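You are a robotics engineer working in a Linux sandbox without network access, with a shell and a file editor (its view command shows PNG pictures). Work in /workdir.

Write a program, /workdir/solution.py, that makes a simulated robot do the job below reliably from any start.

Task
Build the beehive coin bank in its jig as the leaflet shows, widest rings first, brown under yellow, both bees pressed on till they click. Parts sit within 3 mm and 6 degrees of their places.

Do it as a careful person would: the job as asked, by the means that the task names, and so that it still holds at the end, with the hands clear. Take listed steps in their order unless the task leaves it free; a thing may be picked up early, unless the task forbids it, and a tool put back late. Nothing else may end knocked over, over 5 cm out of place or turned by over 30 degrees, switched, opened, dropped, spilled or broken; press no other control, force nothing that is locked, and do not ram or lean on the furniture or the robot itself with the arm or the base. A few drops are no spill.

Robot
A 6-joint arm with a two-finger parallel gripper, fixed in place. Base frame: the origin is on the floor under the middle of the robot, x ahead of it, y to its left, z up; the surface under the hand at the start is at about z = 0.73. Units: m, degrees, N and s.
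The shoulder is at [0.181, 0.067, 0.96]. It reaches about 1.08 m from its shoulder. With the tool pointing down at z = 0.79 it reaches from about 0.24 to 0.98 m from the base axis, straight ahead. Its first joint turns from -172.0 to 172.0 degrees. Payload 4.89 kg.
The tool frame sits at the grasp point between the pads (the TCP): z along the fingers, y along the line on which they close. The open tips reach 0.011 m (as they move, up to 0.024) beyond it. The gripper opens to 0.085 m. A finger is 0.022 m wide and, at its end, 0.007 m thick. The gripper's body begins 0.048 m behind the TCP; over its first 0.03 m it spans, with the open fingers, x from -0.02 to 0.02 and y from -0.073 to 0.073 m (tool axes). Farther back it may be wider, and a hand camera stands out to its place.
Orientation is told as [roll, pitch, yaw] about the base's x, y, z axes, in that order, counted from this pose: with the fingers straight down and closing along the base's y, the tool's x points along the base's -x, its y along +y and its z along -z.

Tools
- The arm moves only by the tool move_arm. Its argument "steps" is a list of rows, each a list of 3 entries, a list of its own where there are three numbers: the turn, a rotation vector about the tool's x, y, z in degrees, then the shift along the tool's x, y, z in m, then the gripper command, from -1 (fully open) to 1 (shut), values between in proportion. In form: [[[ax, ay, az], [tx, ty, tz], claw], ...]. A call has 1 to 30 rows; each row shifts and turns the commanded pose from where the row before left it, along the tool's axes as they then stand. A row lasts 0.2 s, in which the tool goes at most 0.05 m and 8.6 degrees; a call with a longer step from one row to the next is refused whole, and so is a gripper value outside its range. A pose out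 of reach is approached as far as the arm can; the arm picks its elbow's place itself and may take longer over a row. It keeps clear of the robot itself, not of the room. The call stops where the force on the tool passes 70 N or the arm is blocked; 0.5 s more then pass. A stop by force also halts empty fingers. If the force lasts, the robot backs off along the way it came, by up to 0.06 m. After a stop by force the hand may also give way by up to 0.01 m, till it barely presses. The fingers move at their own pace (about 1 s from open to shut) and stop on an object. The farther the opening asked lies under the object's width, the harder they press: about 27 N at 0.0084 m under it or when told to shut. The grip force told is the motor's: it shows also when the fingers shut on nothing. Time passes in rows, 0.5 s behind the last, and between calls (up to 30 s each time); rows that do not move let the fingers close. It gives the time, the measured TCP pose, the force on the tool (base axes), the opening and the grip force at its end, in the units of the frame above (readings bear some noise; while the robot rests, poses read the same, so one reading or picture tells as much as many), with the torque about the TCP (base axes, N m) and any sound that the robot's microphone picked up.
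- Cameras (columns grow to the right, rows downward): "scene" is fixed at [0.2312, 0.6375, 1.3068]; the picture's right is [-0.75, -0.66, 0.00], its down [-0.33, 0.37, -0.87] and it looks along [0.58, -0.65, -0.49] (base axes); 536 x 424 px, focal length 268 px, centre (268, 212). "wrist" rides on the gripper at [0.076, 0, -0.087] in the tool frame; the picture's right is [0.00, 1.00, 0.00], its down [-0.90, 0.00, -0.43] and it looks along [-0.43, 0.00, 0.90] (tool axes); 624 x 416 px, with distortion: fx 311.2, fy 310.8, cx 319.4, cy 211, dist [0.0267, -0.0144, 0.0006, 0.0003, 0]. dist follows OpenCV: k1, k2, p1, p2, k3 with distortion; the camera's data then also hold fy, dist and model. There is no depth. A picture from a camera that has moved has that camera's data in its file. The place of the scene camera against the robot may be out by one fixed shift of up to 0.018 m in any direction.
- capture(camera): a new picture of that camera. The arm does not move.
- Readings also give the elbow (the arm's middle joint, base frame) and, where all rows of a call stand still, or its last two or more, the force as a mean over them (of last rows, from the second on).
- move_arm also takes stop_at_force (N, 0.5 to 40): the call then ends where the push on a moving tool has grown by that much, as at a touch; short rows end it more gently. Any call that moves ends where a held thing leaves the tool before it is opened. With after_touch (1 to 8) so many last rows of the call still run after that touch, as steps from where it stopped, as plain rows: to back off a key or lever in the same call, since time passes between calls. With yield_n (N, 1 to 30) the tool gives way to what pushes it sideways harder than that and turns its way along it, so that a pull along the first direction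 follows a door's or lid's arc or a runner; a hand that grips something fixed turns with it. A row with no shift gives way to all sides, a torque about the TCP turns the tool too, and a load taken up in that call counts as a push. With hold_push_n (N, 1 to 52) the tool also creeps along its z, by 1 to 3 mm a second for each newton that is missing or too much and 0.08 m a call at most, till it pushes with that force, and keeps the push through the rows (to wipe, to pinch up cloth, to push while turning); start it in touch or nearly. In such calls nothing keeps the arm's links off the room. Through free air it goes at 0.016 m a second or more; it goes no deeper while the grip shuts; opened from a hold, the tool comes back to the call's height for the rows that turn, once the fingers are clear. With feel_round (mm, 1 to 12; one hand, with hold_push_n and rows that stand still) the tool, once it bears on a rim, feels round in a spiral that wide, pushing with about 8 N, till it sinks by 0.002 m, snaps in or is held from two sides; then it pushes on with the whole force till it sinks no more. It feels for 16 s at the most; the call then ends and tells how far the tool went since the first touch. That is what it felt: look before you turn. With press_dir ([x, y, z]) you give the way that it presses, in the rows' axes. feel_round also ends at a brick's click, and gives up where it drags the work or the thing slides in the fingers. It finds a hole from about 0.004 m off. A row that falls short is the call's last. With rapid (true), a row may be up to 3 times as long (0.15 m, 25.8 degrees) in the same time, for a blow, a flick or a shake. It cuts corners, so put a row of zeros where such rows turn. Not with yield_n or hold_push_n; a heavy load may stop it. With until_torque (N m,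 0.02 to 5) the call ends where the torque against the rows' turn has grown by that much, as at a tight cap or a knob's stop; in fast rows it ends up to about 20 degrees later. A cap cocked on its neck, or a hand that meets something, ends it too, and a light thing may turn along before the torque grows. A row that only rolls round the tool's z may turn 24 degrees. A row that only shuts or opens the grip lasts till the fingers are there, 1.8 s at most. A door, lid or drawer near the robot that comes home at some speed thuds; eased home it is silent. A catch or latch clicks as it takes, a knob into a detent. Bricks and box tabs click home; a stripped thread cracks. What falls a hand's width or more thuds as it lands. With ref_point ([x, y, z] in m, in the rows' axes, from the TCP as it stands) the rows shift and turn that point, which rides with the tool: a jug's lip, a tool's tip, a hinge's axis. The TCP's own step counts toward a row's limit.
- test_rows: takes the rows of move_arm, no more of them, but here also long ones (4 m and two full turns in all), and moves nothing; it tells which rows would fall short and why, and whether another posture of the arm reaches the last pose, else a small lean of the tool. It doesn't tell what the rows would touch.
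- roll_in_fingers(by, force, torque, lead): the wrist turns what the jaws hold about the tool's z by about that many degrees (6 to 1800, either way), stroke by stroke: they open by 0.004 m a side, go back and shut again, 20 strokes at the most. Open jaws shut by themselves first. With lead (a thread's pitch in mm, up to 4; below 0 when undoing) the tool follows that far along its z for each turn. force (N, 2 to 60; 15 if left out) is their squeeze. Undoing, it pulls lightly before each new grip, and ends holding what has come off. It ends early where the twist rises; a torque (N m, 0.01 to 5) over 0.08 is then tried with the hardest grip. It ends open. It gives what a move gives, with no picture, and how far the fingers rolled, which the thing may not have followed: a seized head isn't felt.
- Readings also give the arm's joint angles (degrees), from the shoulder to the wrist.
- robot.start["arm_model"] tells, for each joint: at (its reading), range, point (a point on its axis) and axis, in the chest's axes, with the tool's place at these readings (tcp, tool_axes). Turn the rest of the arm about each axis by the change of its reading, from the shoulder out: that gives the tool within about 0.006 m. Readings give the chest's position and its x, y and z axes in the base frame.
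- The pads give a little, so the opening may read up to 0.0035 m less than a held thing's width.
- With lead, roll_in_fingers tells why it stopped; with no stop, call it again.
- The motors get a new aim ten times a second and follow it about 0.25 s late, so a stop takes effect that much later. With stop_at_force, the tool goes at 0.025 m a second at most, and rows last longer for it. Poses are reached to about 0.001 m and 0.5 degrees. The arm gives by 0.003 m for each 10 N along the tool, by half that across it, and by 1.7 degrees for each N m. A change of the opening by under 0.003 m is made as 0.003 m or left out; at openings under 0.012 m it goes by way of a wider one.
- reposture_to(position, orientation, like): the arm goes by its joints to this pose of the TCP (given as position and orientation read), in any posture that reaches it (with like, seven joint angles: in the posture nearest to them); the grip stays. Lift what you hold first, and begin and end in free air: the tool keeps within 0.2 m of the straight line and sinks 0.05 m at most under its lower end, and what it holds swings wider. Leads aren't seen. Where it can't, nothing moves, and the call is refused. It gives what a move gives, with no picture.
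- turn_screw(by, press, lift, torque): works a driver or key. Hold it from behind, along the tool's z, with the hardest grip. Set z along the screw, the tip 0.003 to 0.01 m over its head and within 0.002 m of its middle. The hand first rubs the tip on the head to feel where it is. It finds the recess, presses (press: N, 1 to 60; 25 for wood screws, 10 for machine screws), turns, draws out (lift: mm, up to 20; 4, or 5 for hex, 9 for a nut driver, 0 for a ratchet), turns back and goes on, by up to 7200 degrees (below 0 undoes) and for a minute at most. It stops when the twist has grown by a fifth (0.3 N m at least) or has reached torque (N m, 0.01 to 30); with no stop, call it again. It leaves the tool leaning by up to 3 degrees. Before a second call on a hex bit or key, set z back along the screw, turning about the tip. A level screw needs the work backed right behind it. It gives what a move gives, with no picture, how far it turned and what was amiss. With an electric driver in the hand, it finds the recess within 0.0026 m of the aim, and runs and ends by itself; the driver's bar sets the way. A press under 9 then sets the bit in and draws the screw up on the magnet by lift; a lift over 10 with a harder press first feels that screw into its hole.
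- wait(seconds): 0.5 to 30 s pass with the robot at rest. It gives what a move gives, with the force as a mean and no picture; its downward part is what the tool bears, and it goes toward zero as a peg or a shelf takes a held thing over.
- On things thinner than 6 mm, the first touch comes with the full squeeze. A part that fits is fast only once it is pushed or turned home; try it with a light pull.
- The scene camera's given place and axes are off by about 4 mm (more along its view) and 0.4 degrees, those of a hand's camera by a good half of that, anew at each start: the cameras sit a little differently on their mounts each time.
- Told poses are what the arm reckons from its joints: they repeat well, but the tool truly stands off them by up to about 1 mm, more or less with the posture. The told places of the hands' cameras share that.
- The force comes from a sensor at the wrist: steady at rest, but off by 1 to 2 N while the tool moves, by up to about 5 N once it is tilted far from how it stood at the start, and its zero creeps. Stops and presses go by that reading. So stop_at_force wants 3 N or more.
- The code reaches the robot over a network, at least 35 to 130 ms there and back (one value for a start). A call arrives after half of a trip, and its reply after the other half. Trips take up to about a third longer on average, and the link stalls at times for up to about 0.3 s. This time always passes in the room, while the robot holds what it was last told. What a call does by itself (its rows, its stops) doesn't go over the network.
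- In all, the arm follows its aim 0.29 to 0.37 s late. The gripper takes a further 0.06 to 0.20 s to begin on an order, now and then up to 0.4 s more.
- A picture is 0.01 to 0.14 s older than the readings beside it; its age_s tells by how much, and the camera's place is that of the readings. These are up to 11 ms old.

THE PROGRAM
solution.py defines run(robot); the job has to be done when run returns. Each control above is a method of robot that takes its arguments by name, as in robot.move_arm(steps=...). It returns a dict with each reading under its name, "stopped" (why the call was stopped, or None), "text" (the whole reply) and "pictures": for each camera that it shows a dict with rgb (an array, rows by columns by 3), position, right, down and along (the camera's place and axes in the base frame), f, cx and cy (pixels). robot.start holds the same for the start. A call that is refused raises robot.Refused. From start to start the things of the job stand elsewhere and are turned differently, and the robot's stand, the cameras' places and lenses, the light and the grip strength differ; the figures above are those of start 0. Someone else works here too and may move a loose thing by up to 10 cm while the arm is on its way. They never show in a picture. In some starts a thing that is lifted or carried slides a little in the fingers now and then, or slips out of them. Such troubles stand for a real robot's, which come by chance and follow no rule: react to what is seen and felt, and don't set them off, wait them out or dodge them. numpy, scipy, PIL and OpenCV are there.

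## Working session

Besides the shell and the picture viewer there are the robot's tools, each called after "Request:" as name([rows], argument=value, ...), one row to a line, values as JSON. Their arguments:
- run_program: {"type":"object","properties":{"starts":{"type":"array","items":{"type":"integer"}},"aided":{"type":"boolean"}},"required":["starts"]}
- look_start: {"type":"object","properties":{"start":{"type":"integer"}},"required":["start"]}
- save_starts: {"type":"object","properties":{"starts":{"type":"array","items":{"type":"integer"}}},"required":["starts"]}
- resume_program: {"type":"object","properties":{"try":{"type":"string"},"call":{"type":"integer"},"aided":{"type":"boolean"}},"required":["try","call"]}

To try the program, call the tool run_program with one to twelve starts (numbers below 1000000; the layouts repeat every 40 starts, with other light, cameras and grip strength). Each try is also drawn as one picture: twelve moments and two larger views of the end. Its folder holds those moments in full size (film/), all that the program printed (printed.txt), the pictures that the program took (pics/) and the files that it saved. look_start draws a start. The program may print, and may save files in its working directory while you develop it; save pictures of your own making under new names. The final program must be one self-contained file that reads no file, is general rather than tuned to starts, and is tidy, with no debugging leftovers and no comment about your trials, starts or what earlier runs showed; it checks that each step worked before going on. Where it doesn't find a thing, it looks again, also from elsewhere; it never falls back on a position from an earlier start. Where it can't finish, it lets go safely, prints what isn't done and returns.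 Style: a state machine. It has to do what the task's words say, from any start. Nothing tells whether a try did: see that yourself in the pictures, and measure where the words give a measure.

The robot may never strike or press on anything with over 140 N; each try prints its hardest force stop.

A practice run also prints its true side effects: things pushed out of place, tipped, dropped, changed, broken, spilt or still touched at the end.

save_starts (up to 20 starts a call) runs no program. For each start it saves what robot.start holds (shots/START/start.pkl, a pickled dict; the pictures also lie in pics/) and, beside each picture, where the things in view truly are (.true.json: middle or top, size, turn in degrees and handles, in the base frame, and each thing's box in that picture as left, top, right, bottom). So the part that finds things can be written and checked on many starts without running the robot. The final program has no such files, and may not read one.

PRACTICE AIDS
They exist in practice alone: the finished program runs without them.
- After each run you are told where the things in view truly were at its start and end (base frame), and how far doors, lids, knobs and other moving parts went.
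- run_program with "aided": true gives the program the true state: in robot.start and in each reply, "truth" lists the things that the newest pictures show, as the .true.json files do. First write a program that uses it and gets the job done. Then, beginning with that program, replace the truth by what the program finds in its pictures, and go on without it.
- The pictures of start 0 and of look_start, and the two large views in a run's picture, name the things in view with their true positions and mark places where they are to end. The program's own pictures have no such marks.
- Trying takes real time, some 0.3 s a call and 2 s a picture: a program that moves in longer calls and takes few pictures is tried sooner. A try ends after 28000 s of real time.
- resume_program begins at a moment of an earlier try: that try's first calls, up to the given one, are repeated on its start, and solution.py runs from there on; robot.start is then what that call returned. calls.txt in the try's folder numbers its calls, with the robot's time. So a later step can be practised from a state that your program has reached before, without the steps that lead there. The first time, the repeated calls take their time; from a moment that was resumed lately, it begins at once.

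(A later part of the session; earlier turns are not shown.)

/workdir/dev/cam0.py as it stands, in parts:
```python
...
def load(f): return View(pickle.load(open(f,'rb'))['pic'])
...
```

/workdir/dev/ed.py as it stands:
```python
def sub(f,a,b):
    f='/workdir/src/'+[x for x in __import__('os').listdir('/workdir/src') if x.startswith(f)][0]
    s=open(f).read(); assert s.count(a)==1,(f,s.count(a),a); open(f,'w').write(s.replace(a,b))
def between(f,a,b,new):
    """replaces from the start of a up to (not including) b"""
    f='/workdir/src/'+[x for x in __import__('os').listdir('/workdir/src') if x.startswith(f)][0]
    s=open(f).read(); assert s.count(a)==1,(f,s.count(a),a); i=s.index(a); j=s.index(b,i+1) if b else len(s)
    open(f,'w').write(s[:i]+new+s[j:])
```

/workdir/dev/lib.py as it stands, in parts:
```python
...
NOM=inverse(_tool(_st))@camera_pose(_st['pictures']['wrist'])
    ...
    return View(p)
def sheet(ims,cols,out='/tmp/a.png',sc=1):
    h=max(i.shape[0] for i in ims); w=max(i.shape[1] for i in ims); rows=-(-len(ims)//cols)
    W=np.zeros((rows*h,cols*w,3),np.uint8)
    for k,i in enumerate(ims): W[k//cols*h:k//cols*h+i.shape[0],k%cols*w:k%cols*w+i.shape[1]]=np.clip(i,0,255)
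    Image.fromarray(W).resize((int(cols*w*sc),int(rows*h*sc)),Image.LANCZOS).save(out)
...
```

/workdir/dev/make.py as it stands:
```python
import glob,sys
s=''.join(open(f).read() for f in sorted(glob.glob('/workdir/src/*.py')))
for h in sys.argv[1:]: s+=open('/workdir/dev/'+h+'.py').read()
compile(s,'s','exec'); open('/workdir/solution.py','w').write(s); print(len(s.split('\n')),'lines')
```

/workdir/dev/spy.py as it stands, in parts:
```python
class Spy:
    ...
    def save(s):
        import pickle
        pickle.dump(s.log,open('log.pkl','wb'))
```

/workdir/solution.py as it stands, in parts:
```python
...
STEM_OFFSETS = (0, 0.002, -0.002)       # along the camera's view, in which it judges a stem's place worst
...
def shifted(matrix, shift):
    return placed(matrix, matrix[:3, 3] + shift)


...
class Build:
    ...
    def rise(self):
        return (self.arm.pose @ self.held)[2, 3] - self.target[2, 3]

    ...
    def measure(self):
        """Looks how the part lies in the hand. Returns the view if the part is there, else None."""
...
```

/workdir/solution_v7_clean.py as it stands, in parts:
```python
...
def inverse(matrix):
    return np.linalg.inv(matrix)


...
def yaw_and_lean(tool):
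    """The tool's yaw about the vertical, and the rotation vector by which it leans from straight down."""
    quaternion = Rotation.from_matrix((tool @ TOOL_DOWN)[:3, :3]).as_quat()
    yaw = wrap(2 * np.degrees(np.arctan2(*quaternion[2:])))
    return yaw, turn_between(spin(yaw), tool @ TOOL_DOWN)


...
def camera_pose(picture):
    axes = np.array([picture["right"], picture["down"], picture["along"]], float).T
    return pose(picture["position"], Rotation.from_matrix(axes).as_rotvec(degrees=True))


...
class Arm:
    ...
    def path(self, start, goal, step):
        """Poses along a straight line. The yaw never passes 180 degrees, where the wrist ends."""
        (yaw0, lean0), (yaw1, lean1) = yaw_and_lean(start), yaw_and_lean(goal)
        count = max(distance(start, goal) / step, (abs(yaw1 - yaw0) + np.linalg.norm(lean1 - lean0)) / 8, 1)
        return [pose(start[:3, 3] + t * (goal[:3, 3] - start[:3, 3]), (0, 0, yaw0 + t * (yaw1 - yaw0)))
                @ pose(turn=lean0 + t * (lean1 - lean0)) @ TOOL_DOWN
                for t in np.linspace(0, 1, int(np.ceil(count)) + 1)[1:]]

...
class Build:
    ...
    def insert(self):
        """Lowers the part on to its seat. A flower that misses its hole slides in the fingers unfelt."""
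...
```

Request:
run_program(starts=[76,77,78,79,80,81,83,85,86,89,90,91])

```text
start 76: the program ran to its end; ended at 393 s after 244 calls; force stops 0; side effects: none; picture: runs/045_start76/film.png
truly, at the start (base frame, m): widest brown ring middle [0.885, -0.233, 0.756], turned -90.0 degrees; widest yellow ring middle [0.885, 0.333, 0.756], turned -90.0 degrees; wide brown ring middle [0.948, 0.222, 0.756], turned -90.0 degrees; wide yellow ring middle [0.948, -0.122, 0.756], turned -90.0 degrees; narrow brown ring middle [0.8, -0.122, 0.756], turned -90.0 degrees; narrow yellow ring middle [0.8, 0.222, 0.756], turned -90.0 degrees; narrowest brown ring middle [0.74, 0.333, 0.756], turned -90.0 degrees; narrowest yellow ring middle [0.74, -0.233, 0.756], turned -90.0 degrees; slotted hive roof middle [0.722, 0.05, 0.756], turned -90.0 degrees; pink card flower middle [0.955, 0.005, 0.776], turned -90.0 degrees; blue card flower middle [0.955, 0.095, 0.776], turned -90.0 degrees; bee cap middle [0.722, 0.132, 0.763], turned -90.0 degrees; bee cap middle [0.722, -0.032, 0.763], turned -90.0 degrees; hive plinth middle [0.84, 0.05, 0.82], turned -90.0 degrees; beehive board middle [0.84, 0.05, 0.747], turned -90.0 degrees
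truly, at the end (base frame, m): widest brown ring middle [0.841, 0.05, 0.774], turned -90.0 degrees; widest yellow ring middle [0.841, 0.051, 0.786], turned -90.0 degrees; wide brown ring middle [0.841, 0.049, 0.798], turned -90.0 degrees; wide yellow ring middle [0.84, 0.05, 0.81], turned -90.0 degrees; narrow brown ring middle [0.841, 0.05, 0.822], turned -90.0 degrees; narrow yellow ring middle [0.841, 0.05, 0.834], turned -90.0 degrees; narrowest brown ring middle [0.841, 0.051, 0.846], turned -90.0 degrees; narrowest yellow ring middle [0.84, 0.05, 0.858], turned -90.0 degrees; slotted hive roof middle [0.841, 0.051, 0.87], turned -90.0 degrees; pink card flower middle [0.805, 0.118, 0.782], turned -91.0 degrees; blue card flower middle [0.805, -0.017, 0.782], turned -90.0 degrees; bee cap middle [0.84, 0.072, 0.891], turned -90.0 degrees; bee cap middle [0.84, 0.028, 0.891], turned -90.0 degrees; hive plinth middle [0.84, 0.05, 0.82], turned -90.0 degrees; beehive board middle [0.84, 0.05, 0.747], turned -90.0 degrees
The beehive is built.

start 77: the program ran to its end; ended at 400 s after 250 calls; force stops 0; side effects: none; picture: runs/045_start77/film.png
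truly, at the start (base frame, m): widest brown ring middle [0.835, -0.233, 0.756], turned -90.0 degrees; widest yellow ring middle [0.835, 0.333, 0.756], turned -90.0 degrees; wide brown ring middle [0.898, 0.222, 0.756], turned -90.0 degrees; wide yellow ring middle [0.898, -0.122, 0.756], turned -90.0 degrees; narrow brown ring middle [0.75, -0.122, 0.756], turned -90.0 degrees; narrow yellow ring middle [0.75, 0.222, 0.756], turned -90.0 degrees; narrowest brown ring middle [0.69, 0.333, 0.756], turned -90.0 degrees; narrowest yellow ring middle [0.69, -0.233, 0.756], turned -90.0 degrees; slotted hive roof middle [0.672, 0.05, 0.756], turned -90.0 degrees; pink card flower middle [0.905, 0.005, 0.776], turned -90.0 degrees; blue card flower middle [0.905, 0.095, 0.776], turned -90.0 degrees; bee cap middle [0.672, 0.132, 0.763], turned -90.0 degrees; bee cap middle [0.672, -0.032, 0.763], turned -90.0 degrees
truly, at the end (base frame, m): widest brown ring middle [0.79, 0.049, 0.774], turned -90.0 degrees; widest yellow ring middle [0.79, 0.05, 0.786], turned -90.0 degrees; wide brown ring middle [0.789, 0.05, 0.798], turned -90.0 degrees; wide yellow ring middle [0.79, 0.05, 0.81], turned -90.0 degrees; narrow brown ring middle [0.789, 0.049, 0.822], turned -90.0 degrees; narrow yellow ring middle [0.789, 0.05, 0.834], turned -90.0 degrees; narrowest brown ring middle [0.79, 0.05, 0.846], turned -89.0 degrees; narrowest yellow ring middle [0.789, 0.049, 0.858], turned -91.0 degrees; slotted hive roof middle [0.79, 0.049, 0.87], turned -90.0 degrees; pink card flower middle [0.753, 0.118, 0.782], turned -90.0 degrees; blue card flower middle [0.754, -0.019, 0.782], turned -89.0 degrees; bee cap middle [0.79, 0.072, 0.891], turned -90.0 degrees; bee cap middle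 [0.79, 0.028, 0.891], turned -90.0 degrees; hive plinth middle [0.79, 0.05, 0.82], turned -90.0 degrees; beehive board middle [0.79, 0.05, 0.747], turned -90.0 degrees
The beehive is built.

start 78: the program ran to its end; ended at 424 s after 233 calls; force stops 0; side effects: none; picture: runs/045_start78/film.png
truly, at the start (base frame, m): widest brown ring middle [0.835, -0.233, 0.756], turned -90.0 degrees; widest yellow ring middle [0.835, 0.333, 0.756], turned -90.0 degrees; wide brown ring middle [0.898, 0.222, 0.756], turned -90.0 degrees; wide yellow ring middle [0.898, -0.122, 0.756], turned -90.0 degrees; narrow brown ring middle [0.75, -0.122, 0.756], turned -90.0 degrees; narrow yellow ring middle [0.75, 0.222, 0.756], turned -90.0 degrees; narrowest brown ring middle [0.69, 0.333, 0.756], turned -90.0 degrees; narrowest yellow ring middle [0.69, -0.233, 0.756], turned -90.0 degrees; slotted hive roof middle [0.672, 0.05, 0.756], turned -90.0 degrees; pink card flower middle [0.905, 0.005, 0.776], turned -90.0 degrees; blue card flower middle [0.905, 0.095, 0.776], turned -90.0 degrees; bee cap middle [0.672, 0.132, 0.763], turned -90.0 degrees; bee cap middle [0.672, -0.032, 0.763], turned -90.0 degrees; hive plinth middle [0.79, 0.05, 0.82], turned -90.0 degrees; beehive board middle [0.79, 0.05, 0.747], turned -90.0 degrees
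truly, at the end (base frame, m): widest brown ring middle [0.79, 0.05, 0.774], turned -90.0 degrees; widest yellow ring middle [0.791, 0.05, 0.786], turned -90.0 degrees; wide brown ring middle [0.791, 0.049, 0.798], turned -90.0 degrees; wide yellow ring middle [0.79, 0.051, 0.81], turned -90.0 degrees; narrow brown ring middle [0.79, 0.049, 0.822], turned -90.0 degrees; narrow yellow ring middle [0.791, 0.051, 0.834], turned -90.0 degrees; narrowest brown ring middle [0.791, 0.051, 0.846], turned -90.0 degrees; narrowest yellow ring middle [0.791, 0.051, 0.858], turned -90.0 degrees; slotted hive roof middle [0.791, 0.05, 0.87], turned -90.0 degrees; pink card flower middle [0.754, 0.118, 0.782], turned -90.0 degrees; blue card flower middle [0.755, -0.018, 0.782], turned -90.0 degrees; bee cap middle [0.79, 0.072, 0.891], turned -90.0 degrees; bee cap middle [0.79, 0.028, 0.891], turned -90.0 degrees; hive plinth middle [0.79, 0.05, 0.82], turned -90.0 degrees; beehive board middle [0.79, 0.05, 0.747], turned -90.0 degrees
The beehive is built.

start 79: the program ran to its end; ended at 576 s after 315 calls; force stops 0; side effects: none; picture: runs/045_start79/film.png
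truly, at the start (base frame, m): widest brown ring middle [0.835, -0.233, 0.756], turned -90.0 degrees; widest yellow ring middle [0.835, 0.333, 0.756], turned -90.0 degrees; wide brown ring middle [0.898, 0.222, 0.756], turned -90.0 degrees; wide yellow ring middle [0.898, -0.122, 0.756], turned -90.0 degrees; narrow brown ring middle [0.75, -0.122, 0.756], turned -90.0 degrees; narrow yellow ring middle [0.75, 0.222, 0.756], turned -90.0 degrees; narrowest brown ring middle [0.69, 0.333, 0.756], turned -90.0 degrees; narrowest yellow ring middle [0.69, -0.233, 0.756], turned -90.0 degrees; slotted hive roof middle [0.672, 0.05, 0.756], turned -90.0 degrees; pink card flower middle [0.905, 0.005, 0.776], turned -90.0 degrees; blue card flower middle [0.905, 0.095, 0.776], turned -90.0 degrees; bee cap middle [0.672, 0.132, 0.763], turned -90.0 degrees; bee cap middle [0.672, -0.032, 0.763], turned -90.0 degrees; hive plinth middle [0.79, 0.05, 0.82], turned -90.0 degrees; beehive board middle [0.79, 0.05, 0.747], turned -90.0 degrees
truly, at the end (base frame, m): widest brown ring middle [0.791, 0.049, 0.774], turned -90.0 degrees; widest yellow ring middle [0.791, 0.049, 0.786], turned -90.0 degrees; wide brown ring middle [0.791, 0.05, 0.798], turned -90.0 degrees; wide yellow ring middle [0.79, 0.049, 0.81], turned -90.0 degrees; narrow brown ring middle [0.791, 0.05, 0.822], turned -90.0 degrees; narrow yellow ring middle [0.791, 0.05, 0.834], turned -90.0 degrees; narrowest brown ring middle [0.79, 0.05, 0.846], turned -90.0 degrees; narrowest yellow ring middle [0.791, 0.05, 0.858], turned -90.0 degrees; slotted hive roof middle [0.791, 0.049, 0.87], turned -90.0 degrees; pink card flower middle [0.755, 0.118, 0.782], turned -90.0 degrees; blue card flower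 middle [0.754, -0.019, 0.782], turned 90.0 degrees; bee cap middle [0.79, 0.072, 0.891], turned -89.0 degrees; bee cap middle [0.79, 0.028, 0.891], turned -89.0 degrees; hive plinth middle [0.79, 0.05, 0.82], turned -90.0 degrees; beehive board middle [0.79, 0.05, 0.747], turned -90.0 degrees
The beehive is built.

start 80: the program ran to its end; ended at 441 s after 245 calls; force stops 0; side effects: none; picture: runs/045_start80/film.png
truly, at the start (base frame, m): widest brown ring middle [0.785, -0.233, 0.756], turned -90.0 degrees; widest yellow ring middle [0.785, 0.333, 0.756], turned -90.0 degrees; wide brown ring middle [0.848, 0.222, 0.756], turned -90.0 degrees; wide yellow ring middle [0.848, -0.122, 0.756], turned -90.0 degrees; narrow brown ring middle [0.7, -0.122, 0.756], turned -90.0 degrees; narrow yellow ring middle [0.7, 0.222, 0.756], turned -90.0 degrees; narrowest brown ring middle [0.64, 0.333, 0.756], turned -90.0 degrees; narrowest yellow ring middle [0.64, -0.233, 0.756], turned -90.0 degrees; slotted hive roof middle [0.622, 0.05, 0.756], turned -90.0 degrees; pink card flower middle [0.855, 0.005, 0.776], turned -90.0 degrees; blue card flower middle [0.855, 0.095, 0.776], turned -90.0 degrees; bee cap middle [0.622, 0.132, 0.763], turned -90.0 degrees; bee cap middle [0.622, -0.032, 0.763], turned -90.0 degrees; hive plinth middle [0.74, 0.05, 0.82], turned -90.0 degrees; beehive board middle [0.74, 0.05, 0.747], turned -90.0 degrees
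truly, at the end (base frame, m): widest brown ring middle [0.74, 0.049, 0.774], turned -90.0 degrees; widest yellow ring middle [0.739, 0.05, 0.786], turned -90.0 degrees; wide brown ring middle [0.739, 0.049, 0.798], turned -90.0 degrees; wide yellow ring middle [0.74, 0.049, 0.81], turned -90.0 degrees; narrow brown ring middle [0.74, 0.049, 0.822], turned -90.0 degrees; narrow yellow ring middle [0.74, 0.05, 0.834], turned -90.0 degrees; narrowest brown ring middle [0.739, 0.05, 0.846], turned -90.0 degrees; narrowest yellow ring middle [0.74, 0.049, 0.858], turned -90.0 degrees; slotted hive roof middle [0.74, 0.05, 0.87], turned -90.0 degrees; pink card flower middle [0.703, 0.118, 0.782], turned -90.0 degrees; blue card flower middle [0.703, -0.018, 0.782], turned -90.0 degrees; bee cap middle [0.74, 0.072, 0.891], turned -90.0 degrees; bee cap middle [0.74, 0.028, 0.891], turned -90.0 degrees; hive plinth middle [0.74, 0.05, 0.82], turned -90.0 degrees; beehive board middle [0.74, 0.05, 0.747], turned -90.0 degrees
The beehive is built.

start 81: the program ran to its end; ended at 399 s after 236 calls; force stops 0; side effects: none; picture: runs/045_start81/film.png
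truly, at the start (base frame, m): widest brown ring middle [0.885, -0.283, 0.756], turned -90.0 degrees; widest yellow ring middle [0.885, 0.283, 0.756], turned -90.0 degrees; wide brown ring middle [0.948, 0.172, 0.756], turned -90.0 degrees; wide yellow ring middle [0.948, -0.172, 0.756], turned -90.0 degrees; narrow brown ring middle [0.8, -0.172, 0.756], turned -90.0 degrees; narrow yellow ring middle [0.8, 0.172, 0.756], turned -90.0 degrees; narrowest brown ring middle [0.74, 0.283, 0.756], turned -90.0 degrees; narrowest yellow ring middle [0.74, -0.283, 0.756], turned -90.0 degrees; slotted hive roof middle [0.722, 0.0, 0.756], turned -90.0 degrees; pink card flower middle [0.955, -0.045, 0.776], turned -90.0 degrees; blue card flower middle [0.955, 0.045, 0.776], turned -90.0 degrees; bee cap middle [0.722, 0.082, 0.763], turned -90.0 degrees; bee cap middle [0.722, -0.082, 0.763], turned -90.0 degrees; hive plinth middle [0.84, 0.0, 0.82], turned -90.0 degrees; beehive board middle [0.84, 0.0, 0.747], turned -90.0 degrees
truly, at the end (base frame, m): widest brown ring middle [0.841, -0.001, 0.774], turned -90.0 degrees; widest yellow ring middle [0.841, -0.001, 0.786], turned -90.0 degrees; wide brown ring middle [0.841, -0.001, 0.798], turned -90.0 degrees; wide yellow ring middle [0.841, 0.0, 0.81], turned -90.0 degrees; narrow brown ring middle [0.84, 0.0, 0.822], turned -90.0 degrees; narrow yellow ring middle [0.841, -0.001, 0.834], turned -90.0 degrees; narrowest brown ring middle [0.84, -0.001, 0.846], turned -90.0 degrees; narrowest yellow ring middle [0.841, 0.0, 0.858], turned -90.0 degrees; slotted hive roof middle [0.841, 0.0, 0.87], turned -90.0 degrees; pink card flower middle [0.805, 0.068, 0.782], turned -91.0 degrees; blue card flower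 middle [0.804, -0.068, 0.782], turned -90.0 degrees; bee cap middle [0.84, 0.022, 0.891], turned -90.0 degrees; bee cap middle [0.84, -0.022, 0.891], turned -90.0 degrees; hive plinth middle [0.84, 0.0, 0.82], turned -90.0 degrees; beehive board middle [0.84, 0.0, 0.747], turned -90.0 degrees
The beehive is built.

start 83: the program ran to its end; ended at 430 s after 263 calls; force stops 0; side effects: none; picture: runs/045_start83/film.png
truly, at the start (base frame, m): widest brown ring middle [0.835, -0.283, 0.756], turned -90.0 degrees; widest yellow ring middle [0.835, 0.283, 0.756], turned -90.0 degrees; wide brown ring middle [0.898, 0.172, 0.756], turned -90.0 degrees; wide yellow ring middle [0.898, -0.172, 0.756], turned -90.0 degrees; narrow brown ring middle [0.75, -0.172, 0.756], turned -90.0 degrees; narrow yellow ring middle [0.75, 0.172, 0.756], turned -90.0 degrees; narrowest brown ring middle [0.69, 0.283, 0.756], turned -90.0 degrees; narrowest yellow ring middle [0.69, -0.283, 0.756], turned -90.0 degrees; slotted hive roof middle [0.672, 0.0, 0.756], turned -90.0 degrees; pink card flower middle [0.905, -0.045, 0.776], turned -90.0 degrees; bee cap middle [0.672, 0.082, 0.763], turned -90.0 degrees; bee cap middle [0.672, -0.082, 0.763], turned -90.0 degrees
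truly, at the end (base frame, m): widest brown ring middle [0.79, 0.001, 0.774], turned -90.0 degrees; widest yellow ring middle [0.79, -0.001, 0.786], turned -90.0 degrees; wide brown ring middle [0.79, 0.001, 0.798], turned -90.0 degrees; wide yellow ring middle [0.79, -0.001, 0.81], turned -90.0 degrees; narrow brown ring middle [0.79, 0.0, 0.822], turned -90.0 degrees; narrow yellow ring middle [0.79, 0.0, 0.834], turned -90.0 degrees; narrowest brown ring middle [0.789, 0.0, 0.846], turned -90.0 degrees; narrowest yellow ring middle [0.79, 0.0, 0.858], turned -90.0 degrees; slotted hive roof middle [0.79, 0.0, 0.87], turned -90.0 degrees; pink card flower middle [0.753, 0.068, 0.782], turned -90.0 degrees; blue card flower middle [0.754, -0.068, 0.782], turned -90.0 degrees; bee cap middle [0.79, 0.022, 0.891], turned -90.0 degrees; bee cap middle [0.79, -0.022, 0.891], turned -90.0 degrees; hive plinth middle [0.79, 0.0, 0.82], turned -90.0 degrees; beehive board middle [0.79, 0.0, 0.747], turned -90.0 degrees
The beehive is built.

start 85: the program ran to its end; ended at 465 s after 251 calls; force stops 0; side effects: none; picture: runs/045_start85/film.png
truly, at the start (base frame, m): widest brown ring middle [0.835, -0.233, 0.756], turned -90.0 degrees; widest yellow ring middle [0.835, 0.333, 0.756], turned -90.0 degrees; wide brown ring middle [0.898, 0.222, 0.756], turned -90.0 degrees; wide yellow ring middle [0.898, -0.122, 0.756], turned -90.0 degrees; narrow brown ring middle [0.75, -0.122, 0.756], turned -90.0 degrees; narrow yellow ring middle [0.75, 0.222, 0.756], turned -90.0 degrees; narrowest brown ring middle [0.69, 0.333, 0.756], turned -90.0 degrees; narrowest yellow ring middle [0.69, -0.233, 0.756], turned -90.0 degrees; slotted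 hive roof middle [0.672, 0.05, 0.756], turned -90.0 degrees; pink card flower middle [0.905, 0.005, 0.776], turned -90.0 degrees; blue card flower middle [0.905, 0.095, 0.776], turned -90.0 degrees; bee cap middle [0.672, 0.132, 0.763], turned -90.0 degrees
truly, at the end (base frame, m): widest brown ring middle [0.791, 0.049, 0.774], turned -90.0 degrees; widest yellow ring middle [0.79, 0.05, 0.786], turned -90.0 degrees; wide brown ring middle [0.79, 0.05, 0.798], turned -90.0 degrees; wide yellow ring middle [0.791, 0.049, 0.81], turned -90.0 degrees; narrow brown ring middle [0.79, 0.05, 0.822], turned -90.0 degrees; narrow yellow ring middle [0.791, 0.049, 0.834], turned -90.0 degrees; narrowest brown ring middle [0.79, 0.05, 0.846], turned -90.0 degrees; narrowest yellow ring middle [0.791, 0.049, 0.858], turned -90.0 degrees; slotted hive roof middle [0.791, 0.05, 0.87], turned -90.0 degrees; pink card flower middle [0.754, 0.118, 0.782], turned -90.0 degrees; blue card flower middle [0.754, -0.019, 0.782], turned -90.0 degrees; bee cap middle [0.79, 0.072, 0.891], turned -90.0 degrees; bee cap middle [0.79, 0.028, 0.891], turned -90.0 degrees; hive plinth middle [0.79, 0.05, 0.82], turned -90.0 degrees; beehive board middle [0.79, 0.05, 0.747], turned -90.0 degrees
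The beehive is built.

start 86: the program ran to its end; ended at 412 s after 245 calls; force stops 0; side effects: none; picture: runs/045_start86/film.png
truly, at the start (base frame, m): widest brown ring middle [0.885, -0.233, 0.756], turned -90.0 degrees; widest yellow ring middle [0.885, 0.333, 0.756], turned -90.0 degrees; wide brown ring middle [0.948, 0.222, 0.756], turned -90.0 degrees; wide yellow ring middle [0.948, -0.122, 0.756], turned -90.0 degrees; narrow brown ring middle [0.8, -0.122, 0.756], turned -90.0 degrees; narrow yellow ring middle [0.8, 0.222, 0.756], turned -90.0 degrees; narrowest brown ring middle [0.74, 0.333, 0.756], turned -90.0 degrees; narrowest yellow ring middle [0.74, -0.233, 0.756], turned -90.0 degrees; slotted hive roof middle [0.722, 0.05, 0.756], turned -90.0 degrees; pink card flower middle [0.955, 0.005, 0.776], turned -90.0 degrees; blue card flower middle [0.955, 0.095, 0.776], turned -90.0 degrees; bee cap middle [0.722, 0.132, 0.763], turned -90.0 degrees; bee cap middle [0.722, -0.032, 0.763], turned -90.0 degrees
truly, at the end (base frame, m): widest brown ring middle [0.84, 0.05, 0.774], turned -90.0 degrees; widest yellow ring middle [0.841, 0.049, 0.786], turned -90.0 degrees; wide brown ring middle [0.84, 0.05, 0.798], turned -90.0 degrees; wide yellow ring middle [0.841, 0.049, 0.81], turned -90.0 degrees; narrow brown ring middle [0.841, 0.049, 0.822], turned -90.0 degrees; narrow yellow ring middle [0.841, 0.05, 0.834], turned -90.0 degrees; narrowest brown ring middle [0.841, 0.049, 0.846], turned -90.0 degrees; narrowest yellow ring middle [0.841, 0.049, 0.858], turned -90.0 degrees; slotted hive roof middle [0.84, 0.049, 0.87], turned -90.0 degrees; pink card flower middle [0.805, 0.118, 0.782],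 turned -91.0 degrees; blue card flower middle [0.804, -0.019, 0.782], turned -90.0 degrees; bee cap middle [0.841, 0.071, 0.891], turned -90.0 degrees; bee cap middle [0.841, 0.027, 0.891], turned -89.0 degrees; hive plinth middle [0.841, 0.049, 0.82], turned -90.0 degrees; beehive board middle [0.84, 0.05, 0.747], turned -90.0 degrees
The beehive is built.

start 89: the program ran to its end; ended at 400 s after 232 calls; force stops 0; side effects: none; picture: runs/045_start89/film.png
truly, at the start (base frame, m): widest brown ring middle [0.835, -0.233, 0.756], turned -90.0 degrees; widest yellow ring middle [0.835, 0.333, 0.756], turned -90.0 degrees; wide brown ring middle [0.898, 0.222, 0.756], turned -90.0 degrees; wide yellow ring middle [0.898, -0.122, 0.756], turned -90.0 degrees; narrow brown ring middle [0.75, -0.122, 0.756], turned -90.0 degrees; narrow yellow ring middle [0.75, 0.222, 0.756], turned -90.0 degrees; narrowest brown ring middle [0.69, 0.333, 0.756], turned -90.0 degrees; narrowest yellow ring middle [0.69, -0.233, 0.756], turned -90.0 degrees; slotted hive roof middle [0.672, 0.05, 0.756], turned -90.0 degrees; pink card flower middle [0.905, 0.005, 0.776], turned -90.0 degrees; blue card flower middle [0.905, 0.095, 0.776], turned -90.0 degrees; bee cap middle [0.672, 0.132, 0.763], turned -90.0 degrees; bee cap middle [0.672, -0.032, 0.763], turned -90.0 degrees
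truly, at the end (base frame, m): widest brown ring middle [0.791, 0.049, 0.774], turned -90.0 degrees; widest yellow ring middle [0.79, 0.049, 0.786], turned -90.0 degrees; wide brown ring middle [0.789, 0.049, 0.798], turned -90.0 degrees; wide yellow ring middle [0.791, 0.049, 0.81], turned -90.0 degrees; narrow brown ring middle [0.79, 0.049, 0.822], turned -90.0 degrees; narrow yellow ring middle [0.791, 0.049, 0.834], turned -90.0 degrees; narrowest brown ring middle [0.79, 0.049, 0.846], turned -90.0 degrees; narrowest yellow ring middle [0.79, 0.049, 0.858], turned -90.0 degrees; slotted hive roof middle [0.79, 0.05, 0.87], turned -90.0 degrees; pink card flower middle [0.754, 0.118, 0.782], turned -90.0 degrees; blue card flower middle [0.754, -0.019, 0.782], turned -89.0 degrees; bee cap middle [0.79, 0.072, 0.891], turned -90.0 degrees; bee cap middle [0.79, 0.028, 0.891], turned -90.0 degrees; hive plinth middle [0.79, 0.05, 0.82], turned -90.0 degrees; beehive board middle [0.79, 0.05, 0.747], turned -90.0 degrees
The beehive is built.

start 90: the program ran to its end; ended at 407 s after 246 calls; force stops 0; side effects: none; picture: runs/045_start90/film.png
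truly, at the start (base frame, m): widest brown ring middle [0.785, -0.333, 0.756], turned -90.0 degrees; widest yellow ring middle [0.785, 0.233, 0.756], turned -90.0 degrees; wide brown ring middle [0.848, 0.122, 0.756], turned -90.0 degrees; wide yellow ring middle [0.848, -0.222, 0.756], turned -90.0 degrees; narrow brown ring middle [0.7, -0.222, 0.756], turned -90.0 degrees; narrow yellow ring middle [0.7, 0.122, 0.756], turned -90.0 degrees; narrowest brown ring middle [0.64, 0.233, 0.756], turned -90.0 degrees; narrowest yellow ring middle [0.64, -0.333, 0.756], turned -90.0 degrees; slotted hive roof middle [0.622, -0.05, 0.756], turned -90.0 degrees; pink card flower middle [0.855, -0.095, 0.776], turned -90.0 degrees; blue card flower middle [0.855, -0.005, 0.776], turned -90.0 degrees; bee cap middle [0.622, 0.032, 0.763], turned -90.0 degrees; bee cap middle [0.622, -0.132, 0.763], turned -90.0 degrees; hive plinth middle [0.74, -0.05, 0.82], turned -90.0 degrees; beehive board middle [0.74, -0.05, 0.747], turned -90.0 degrees
truly, at the end (base frame, m): widest brown ring middle [0.741, -0.05, 0.774], turned -90.0 degrees; widest yellow ring middle [0.741, -0.05, 0.786], turned -90.0 degrees; wide brown ring middle [0.74, -0.05, 0.798], turned -90.0 degrees; wide yellow ring middle [0.74, -0.051, 0.81], turned -90.0 degrees; narrow brown ring middle [0.74, -0.05, 0.822], turned -90.0 degrees; narrow yellow ring middle [0.74, -0.05, 0.834], turned -90.0 degrees; narrowest brown ring middle [0.74, -0.05, 0.846], turned -90.0 degrees; narrowest yellow ring middle [0.74, -0.05, 0.858], turned -90.0 degrees; slotted hive roof middle [0.74, -0.05, 0.87], turned -90.0 degrees; pink card flower middle [0.704, 0.018, 0.782], turned -90.0 degrees; blue card flower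 middle [0.704, -0.118, 0.782], turned -90.0 degrees; bee cap middle [0.74, -0.028, 0.891], turned -90.0 degrees; bee cap middle [0.74, -0.072, 0.891], turned -90.0 degrees; hive plinth middle [0.74, -0.05, 0.82], turned -90.0 degrees; beehive board middle [0.74, -0.05, 0.747], turned -90.0 degrees
The beehive is built.

start 91: the program ran to its end; ended at 412 s after 249 calls; force stops 0; side effects: none; picture: runs/045_start91/film.png
truly, at the start (base frame, m): widest brown ring middle [0.785, -0.283, 0.756], turned -90.0 degrees; widest yellow ring middle [0.785, 0.283, 0.756], turned -90.0 degrees; wide brown ring middle [0.848, 0.172, 0.756], turned -90.0 degrees; wide yellow ring middle [0.848, -0.172, 0.756], turned -90.0 degrees; narrow brown ring middle [0.7, -0.172, 0.756], turned -90.0 degrees; narrow yellow ring middle [0.7, 0.172, 0.756], turned -90.0 degrees; narrowest brown ring middle [0.64, 0.283, 0.756], turned -90.0 degrees; narrowest yellow ring middle [0.64, -0.283, 0.756], turned -90.0 degrees; slotted hive roof middle [0.622, 0.0, 0.756], turned -90.0 degrees; pink card flower middle [0.855, -0.045, 0.776], turned -90.0 degrees; bee cap middle [0.622, 0.082, 0.763], turned -90.0 degrees
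truly, at the end (base frame, m): widest brown ring middle [0.741, 0.0, 0.774], turned -90.0 degrees; widest yellow ring middle [0.74, -0.001, 0.786], turned -90.0 degrees; wide brown ring middle [0.74, 0.0, 0.798], turned -89.0 degrees; wide yellow ring middle [0.74, 0.0, 0.81], turned -89.0 degrees; narrow brown ring middle [0.74, 0.0, 0.822], turned -89.0 degrees; narrow yellow ring middle [0.74, 0.0, 0.834], turned -89.0 degrees; narrowest brown ring middle [0.741, 0.0, 0.846], turned -90.0 degrees; narrowest yellow ring middle [0.74, 0.0, 0.858], turned -90.0 degrees; slotted hive roof middle [0.741, 0.0, 0.87], turned -90.0 degrees; pink card flower middle [0.704, 0.068, 0.782], turned -91.0 degrees; blue card flower middle [0.704, -0.069, 0.782], turned -90.0 degrees; bee cap middle [0.74, 0.022, 0.891], turned -90.0 degrees; bee cap middle [0.74, -0.022, 0.891], turned -90.0 degrees; hive plinth middle [0.74, 0.0, 0.82], turned -90.0 degrees; beehive board middle [0.74, 0.0, 0.747], turned -90.0 degrees
The beehive is built.
```

```bash
cd /workdir; ls runs/045_start79; head -3 runs/045_start79/calls.txt | cut -c1-260; for d in runs/045_*; do echo "$d snaps $(grep -c snap $d/calls.txt) thud $(grep -c thud $d/calls.txt) left $(grep -c 'left the' $d/calls.txt)"; done
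```

```text
calls.txt
film
film.png
pics
printed.txt
solution.py
1 0.3 s capture
2 3.1 s move_arm
3 3.2 s capture
runs/045_start76 snaps 0 thud 0 left 0
runs/045_start77 snaps 0 thud 0 left 0
runs/045_start78 snaps 0 thud 0 left 0
runs/045_start79 snaps 0 thud 0 left 0
runs/045_start80 snaps 0 thud 0 left 0
runs/045_start81 snaps 0 thud 0 left 0
runs/045_start83 snaps 0 thud 0 left 0
runs/045_start85 snaps 0 thud 0 left 0
runs/045_start86 snaps 0 thud 0 left 0
runs/045_start89 snaps 0 thud 0 left 0
runs/045_start90 snaps 0 thud 0 left 0
runs/045_start91 snaps 0 thud 0 left 0
```

View /workdir/runs/045_start79/film.png

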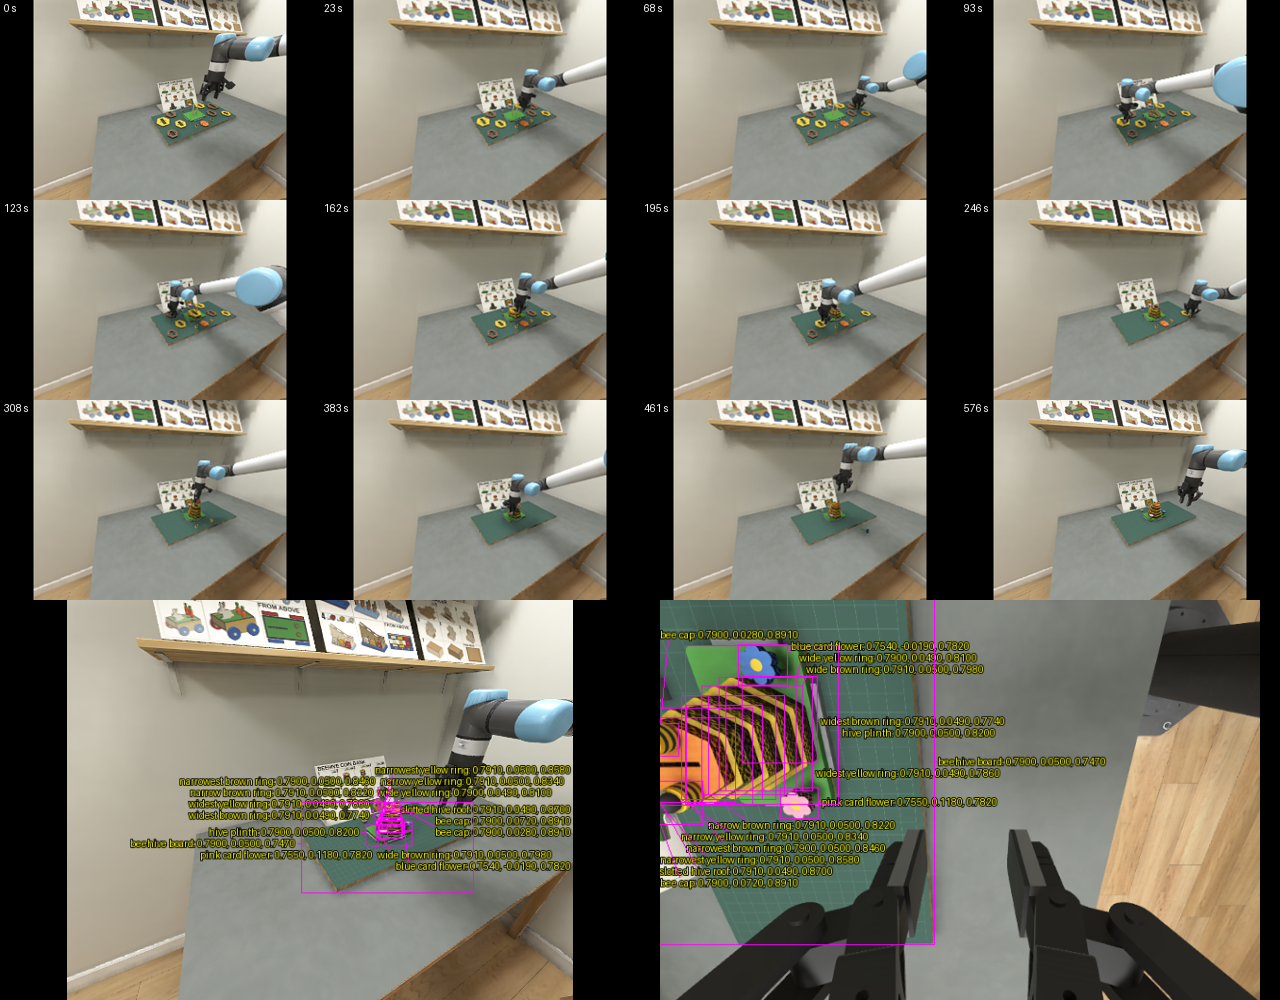

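```bash
cd /workdir && cat > /tmp/t.py <<'E'
import glob,json,numpy as np,sys
for d in sorted(glob.glob('/workdir/runs/'+sys.argv[1]+'_*')):
    F=[f for f in sorted(glob.glob(d+'/pics/*wrist.json'))]
    Z=[(f.split('/')[-1][:3],json.load(open(f))['position']) for f in F]
    hi=[n for n,p in Z[7:] if p[2]>1.09]
    C=[l.split() for l in open(d+'/calls.txt')]
    print(d[-7:],len(Z),'pics; search looks:',hi)
E
python3 /tmp/t.py 045; ls runs/045_start79/pics | head -12
```

```text
start76 64 pics; search looks: []
start77 65 pics; search looks: []
start78 61 pics; search looks: []
start79 85 pics; search looks: ['188', '190', '193', '291', '293', '295', '313', '315', '317']
start80 64 pics; search looks: []
start81 61 pics; search looks: []
start83 68 pics; search looks: ['162', '164', '166']
start85 63 pics; search looks: []
start86 64 pics; search looks: []
start89 61 pics; search looks: []
start90 64 pics; search looks: []
start91 65 pics; search looks: []
000_scene.json
000_scene.png
000_wrist.json
000_wrist.png
001_scene.json
001_scene.png
003_wrist.json
003_wrist.png
006_wrist.json
006_wrist.png
009_wrist.json
009_wrist.png
```

```bash
cd /workdir && cat > /tmp/s.py <<'E'
import sys,glob,cv2,numpy as np
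from PIL import Image
def mont(items,cols,sc=0.4):
    ims=[]
    for f in items:
        im=cv2.resize(np.array(Image.open(f).convert('RGB')),None,fx=sc,fy=sc,interpolation=cv2.INTER_AREA)
        cv2.putText(im,f.split('/')[-3][-2:]+':'+f.split('/')[-1][:3],(3,14),0,0.5,(255,255,255),1); ims.append(im)
    h,w=ims[0].shape[:2]; W=np.zeros((-(-len(ims)//cols)*h,cols*w,3),np.uint8)
    for k,i in enumerate(ims): W[k//cols*h:k//cols*h+h,k%cols*w:k%cols*w+w]=i
    Image.fromarray(W).save('/tmp/a.png')
L=[]
for a in sys.argv[2:]:
    s,lo,hi=a.split(':')
    L+=[f for f in sorted(glob.glob(f'/workdir/runs/{sys.argv[1]}_start{s}/pics/*wrist.png')) if int(lo)<=int(f.split('/')[-1][:3])<=int(hi)]
mont(L,6,0.36)
E
python3 /tmp/s.py 045 79:176:200 79:270:340 83:152:172
```

```text
(no output)
```

View /tmp/a.png

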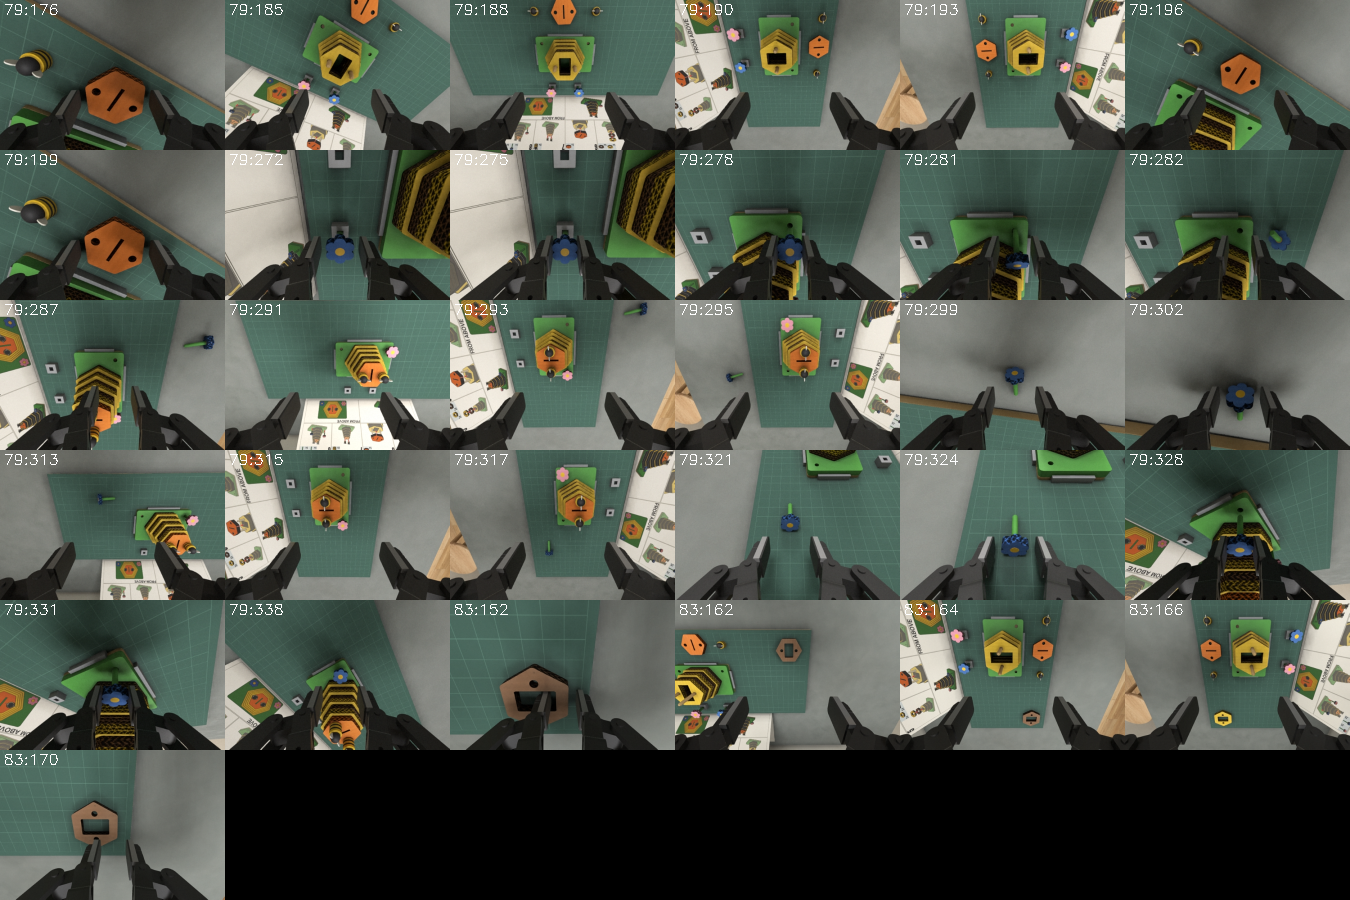

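```bash
cd /workdir && sed -n 266,284p runs/045_start79/calls.txt | tr '\n' ';'; cat > /tmp/t.py <<'E'
import sys; sys.path.insert(0,'/workdir/dev')
from lib import *
ims=[]
for n in ('272','275','278','281'):
    f=f'/workdir/runs/045_start79/pics/{n}_wrist.png'; j=json.load(open(f[:-4]+'.json'))
    tool=camera_pose(j)@inverse(NOM); print(n,tool[:3,3]*1000,yaw_and_lean(tool)[0],j.get('age_s'))
    im=np.array(Image.open(f).convert('RGB')).astype(float)[150:400,195:445]*1.6
    ims.append(cv2.resize(im,None,fx=1.4,fy=1.4,interpolation=cv2.INTER_CUBIC))
sheet(ims,4)
E
python3 /tmp/t.py
```

```text
266 469.0 s capture;267 470.6 s move_arm;268 475.0 s move_arm;269 476.1 s move_arm;270 477.8 s move_arm;271 478.9 s move_arm;272 480.3 s move_arm;273 481.4 s move_arm;274 482.9 s move_arm;275 486.3 s move_arm;276 486.4 s capture;277 489.7 s move_arm;278 489.8 s capture;279 495.3 s move_arm;280 495.4 s capture;281 526.7 s move_arm;282 529.3 s move_arm;283 529.4 s capture;284 530.7 s move_arm;272 [905.77  94.96 810.18] 89.79133747847044 0.018
275 [905.82  95.27 812.29] 89.81365410718615 0.03
278 [754.71 -18.41 838.7 ] 89.8080755612205 0.031
281 [754.89 -20.57 825.94] 90.32258768167668 0.023
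```

View /tmp/a.png

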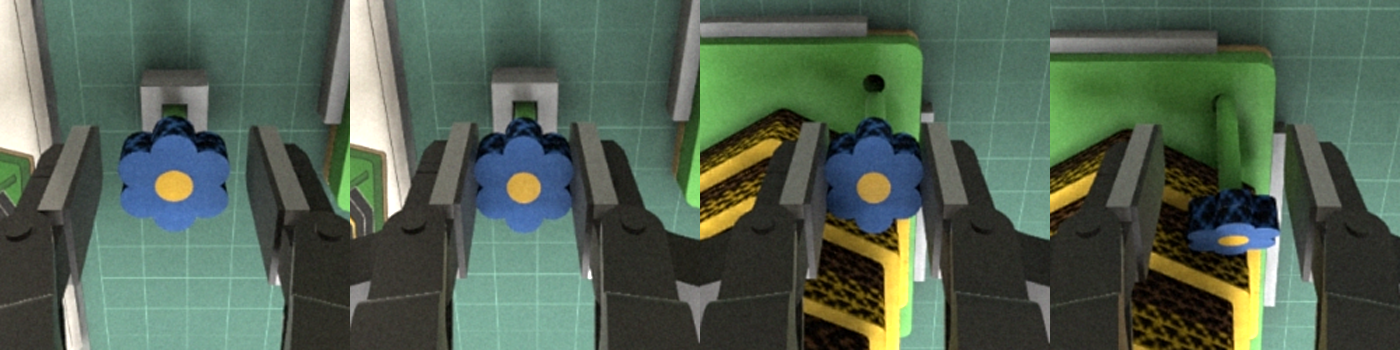

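```bash
cd /workdir && python3 - <<'E'
import glob,json
d='/workdir/runs/045_start79'
P=[f.split('/')[-1][:3] for f in sorted(glob.glob(d+'/pics/*.png')) if not f.split('/')[-1].startswith('000')]
C=[l.split() for l in open(d+'/calls.txt')]; k=0; out=[]
for c in C:
    if c[3]=='capture': c.append(P[k]); k+=1
print(k,len(P))
i=[n for n,c in enumerate(C) if c[-1]=='272'][0]
for c in C[i-4:i+18]: print(*c)
print(json.load(open(d+'/pics/281_wrist.json')).keys())
E
python3 - <<'E'
import pickle,glob
# how earlier natural slips read in the logs
for d in ['runs/040_start67','runs/040_start68','runs/039_start59']:
    L=pickle.load(open('/workdir/'+d+'/log.pkl','rb'))
    for i,(n,tag,kw,r) in enumerate(L):
        if n=='move_arm' and tag.startswith('carry') and 'left the' in (r['stopped'] or ''):
            print(d,i,tag,'asked',round(0.0425*(1-kw['steps'][-1][2]),4),'width',r['gripper_width'],'then',[x[3].get('gripper_width') for x in L[i+1:i+3]])
E
```

```text
85 85
234 399.6 s move_arm
235 399.6 s capture 268
236 401.1 s move_arm
237 403.6 s move_arm
238 403.6 s capture 272
239 405.9 s move_arm
240 406.7 s move_arm
241 406.7 s capture 275
242 408.3 s move_arm
243 412.2 s move_arm
244 412.3 s capture 278
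245 413.8 s move_arm
246 415.4 s move_arm
247 415.5 s capture 281
248 415.8 s capture 282
249 417.2 s move_arm
250 418.5 s move_arm
251 419.6 s move_arm
252 421.4 s move_arm
253 421.4 s capture 287
254 423.4 s move_arm
255 426.8 s move_arm
dict_keys(['position', 'right', 'down', 'along', 'f', 'cx', 'cy', 'fy', 'dist', 'model', 'age_s'])
runs/040_start67 55 carry:wide brown ring asked 0.0106 width 0.0104 then [0.0104, 0.0232]
runs/040_start68 176 carry:right bee asked 0.009 width 0.0096 then [0.0096, 0.0276]
runs/039_start59 135 carry:narrowest yellow ring asked 0.0106 width 0.01 then [0.01, 0.0232]
runs/039_start59 173 carry:roof asked 0.0567 width 0.0568 then [0.0568, 0.07]
```

```bash
cd /workdir && python3 - <<'E'
import sys; sys.path.insert(0,'dev')
from ed import sub
sub('80', '''        self.setbacks = 0       # stops and misses since it was taken
''', '''        self.setbacks = 0       # stops and misses since it was taken
        self.misses = 0         # of these, the times that a flower's stem met the rim of its hole
''')
sub('80', '''                self.held, self.setbacks = shifted(inverse(tool) @ part.pose, off * [1, 0, 1]), 0
''', '''                self.held = shifted(inverse(tool) @ part.pose, off * [1, 0, 1])
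                self.setbacks = self.misses = 0
''')
sub('80', "STEM_OFFSETS[self.setbacks % len(STEM_OFFSETS)]", "STEM_OFFSETS[self.misses % len(STEM_OFFSETS)]")
sub('80', '''            if not self.measure() or self.rise() > part.entry - 0.003:
''', '''            if not self.measure() or self.rise() > part.entry - 0.003:
                self.misses += self.rise() < part.entry + 0.003
''')
E
python3 dev/make.py && cp solution.py solution_v8_clean.py && cp -r src src_v8
cat > dev/searches.py <<'E'
import glob,json,sys
for d in sorted(glob.glob('/workdir/runs/'+sys.argv[1]+'_*')):
    Z=[(f.split('/')[-1][:3],json.load(open(f))['position']) for f in sorted(glob.glob(d+'/pics/*wrist.json'))]
    print(d.split('_')[-1],len(Z),'pics; search looks:',[n for n,p in Z[7:] if p[2]>1.09])
E
cp /tmp/s.py dev/mont2.py
```

```text
1474 lines
```

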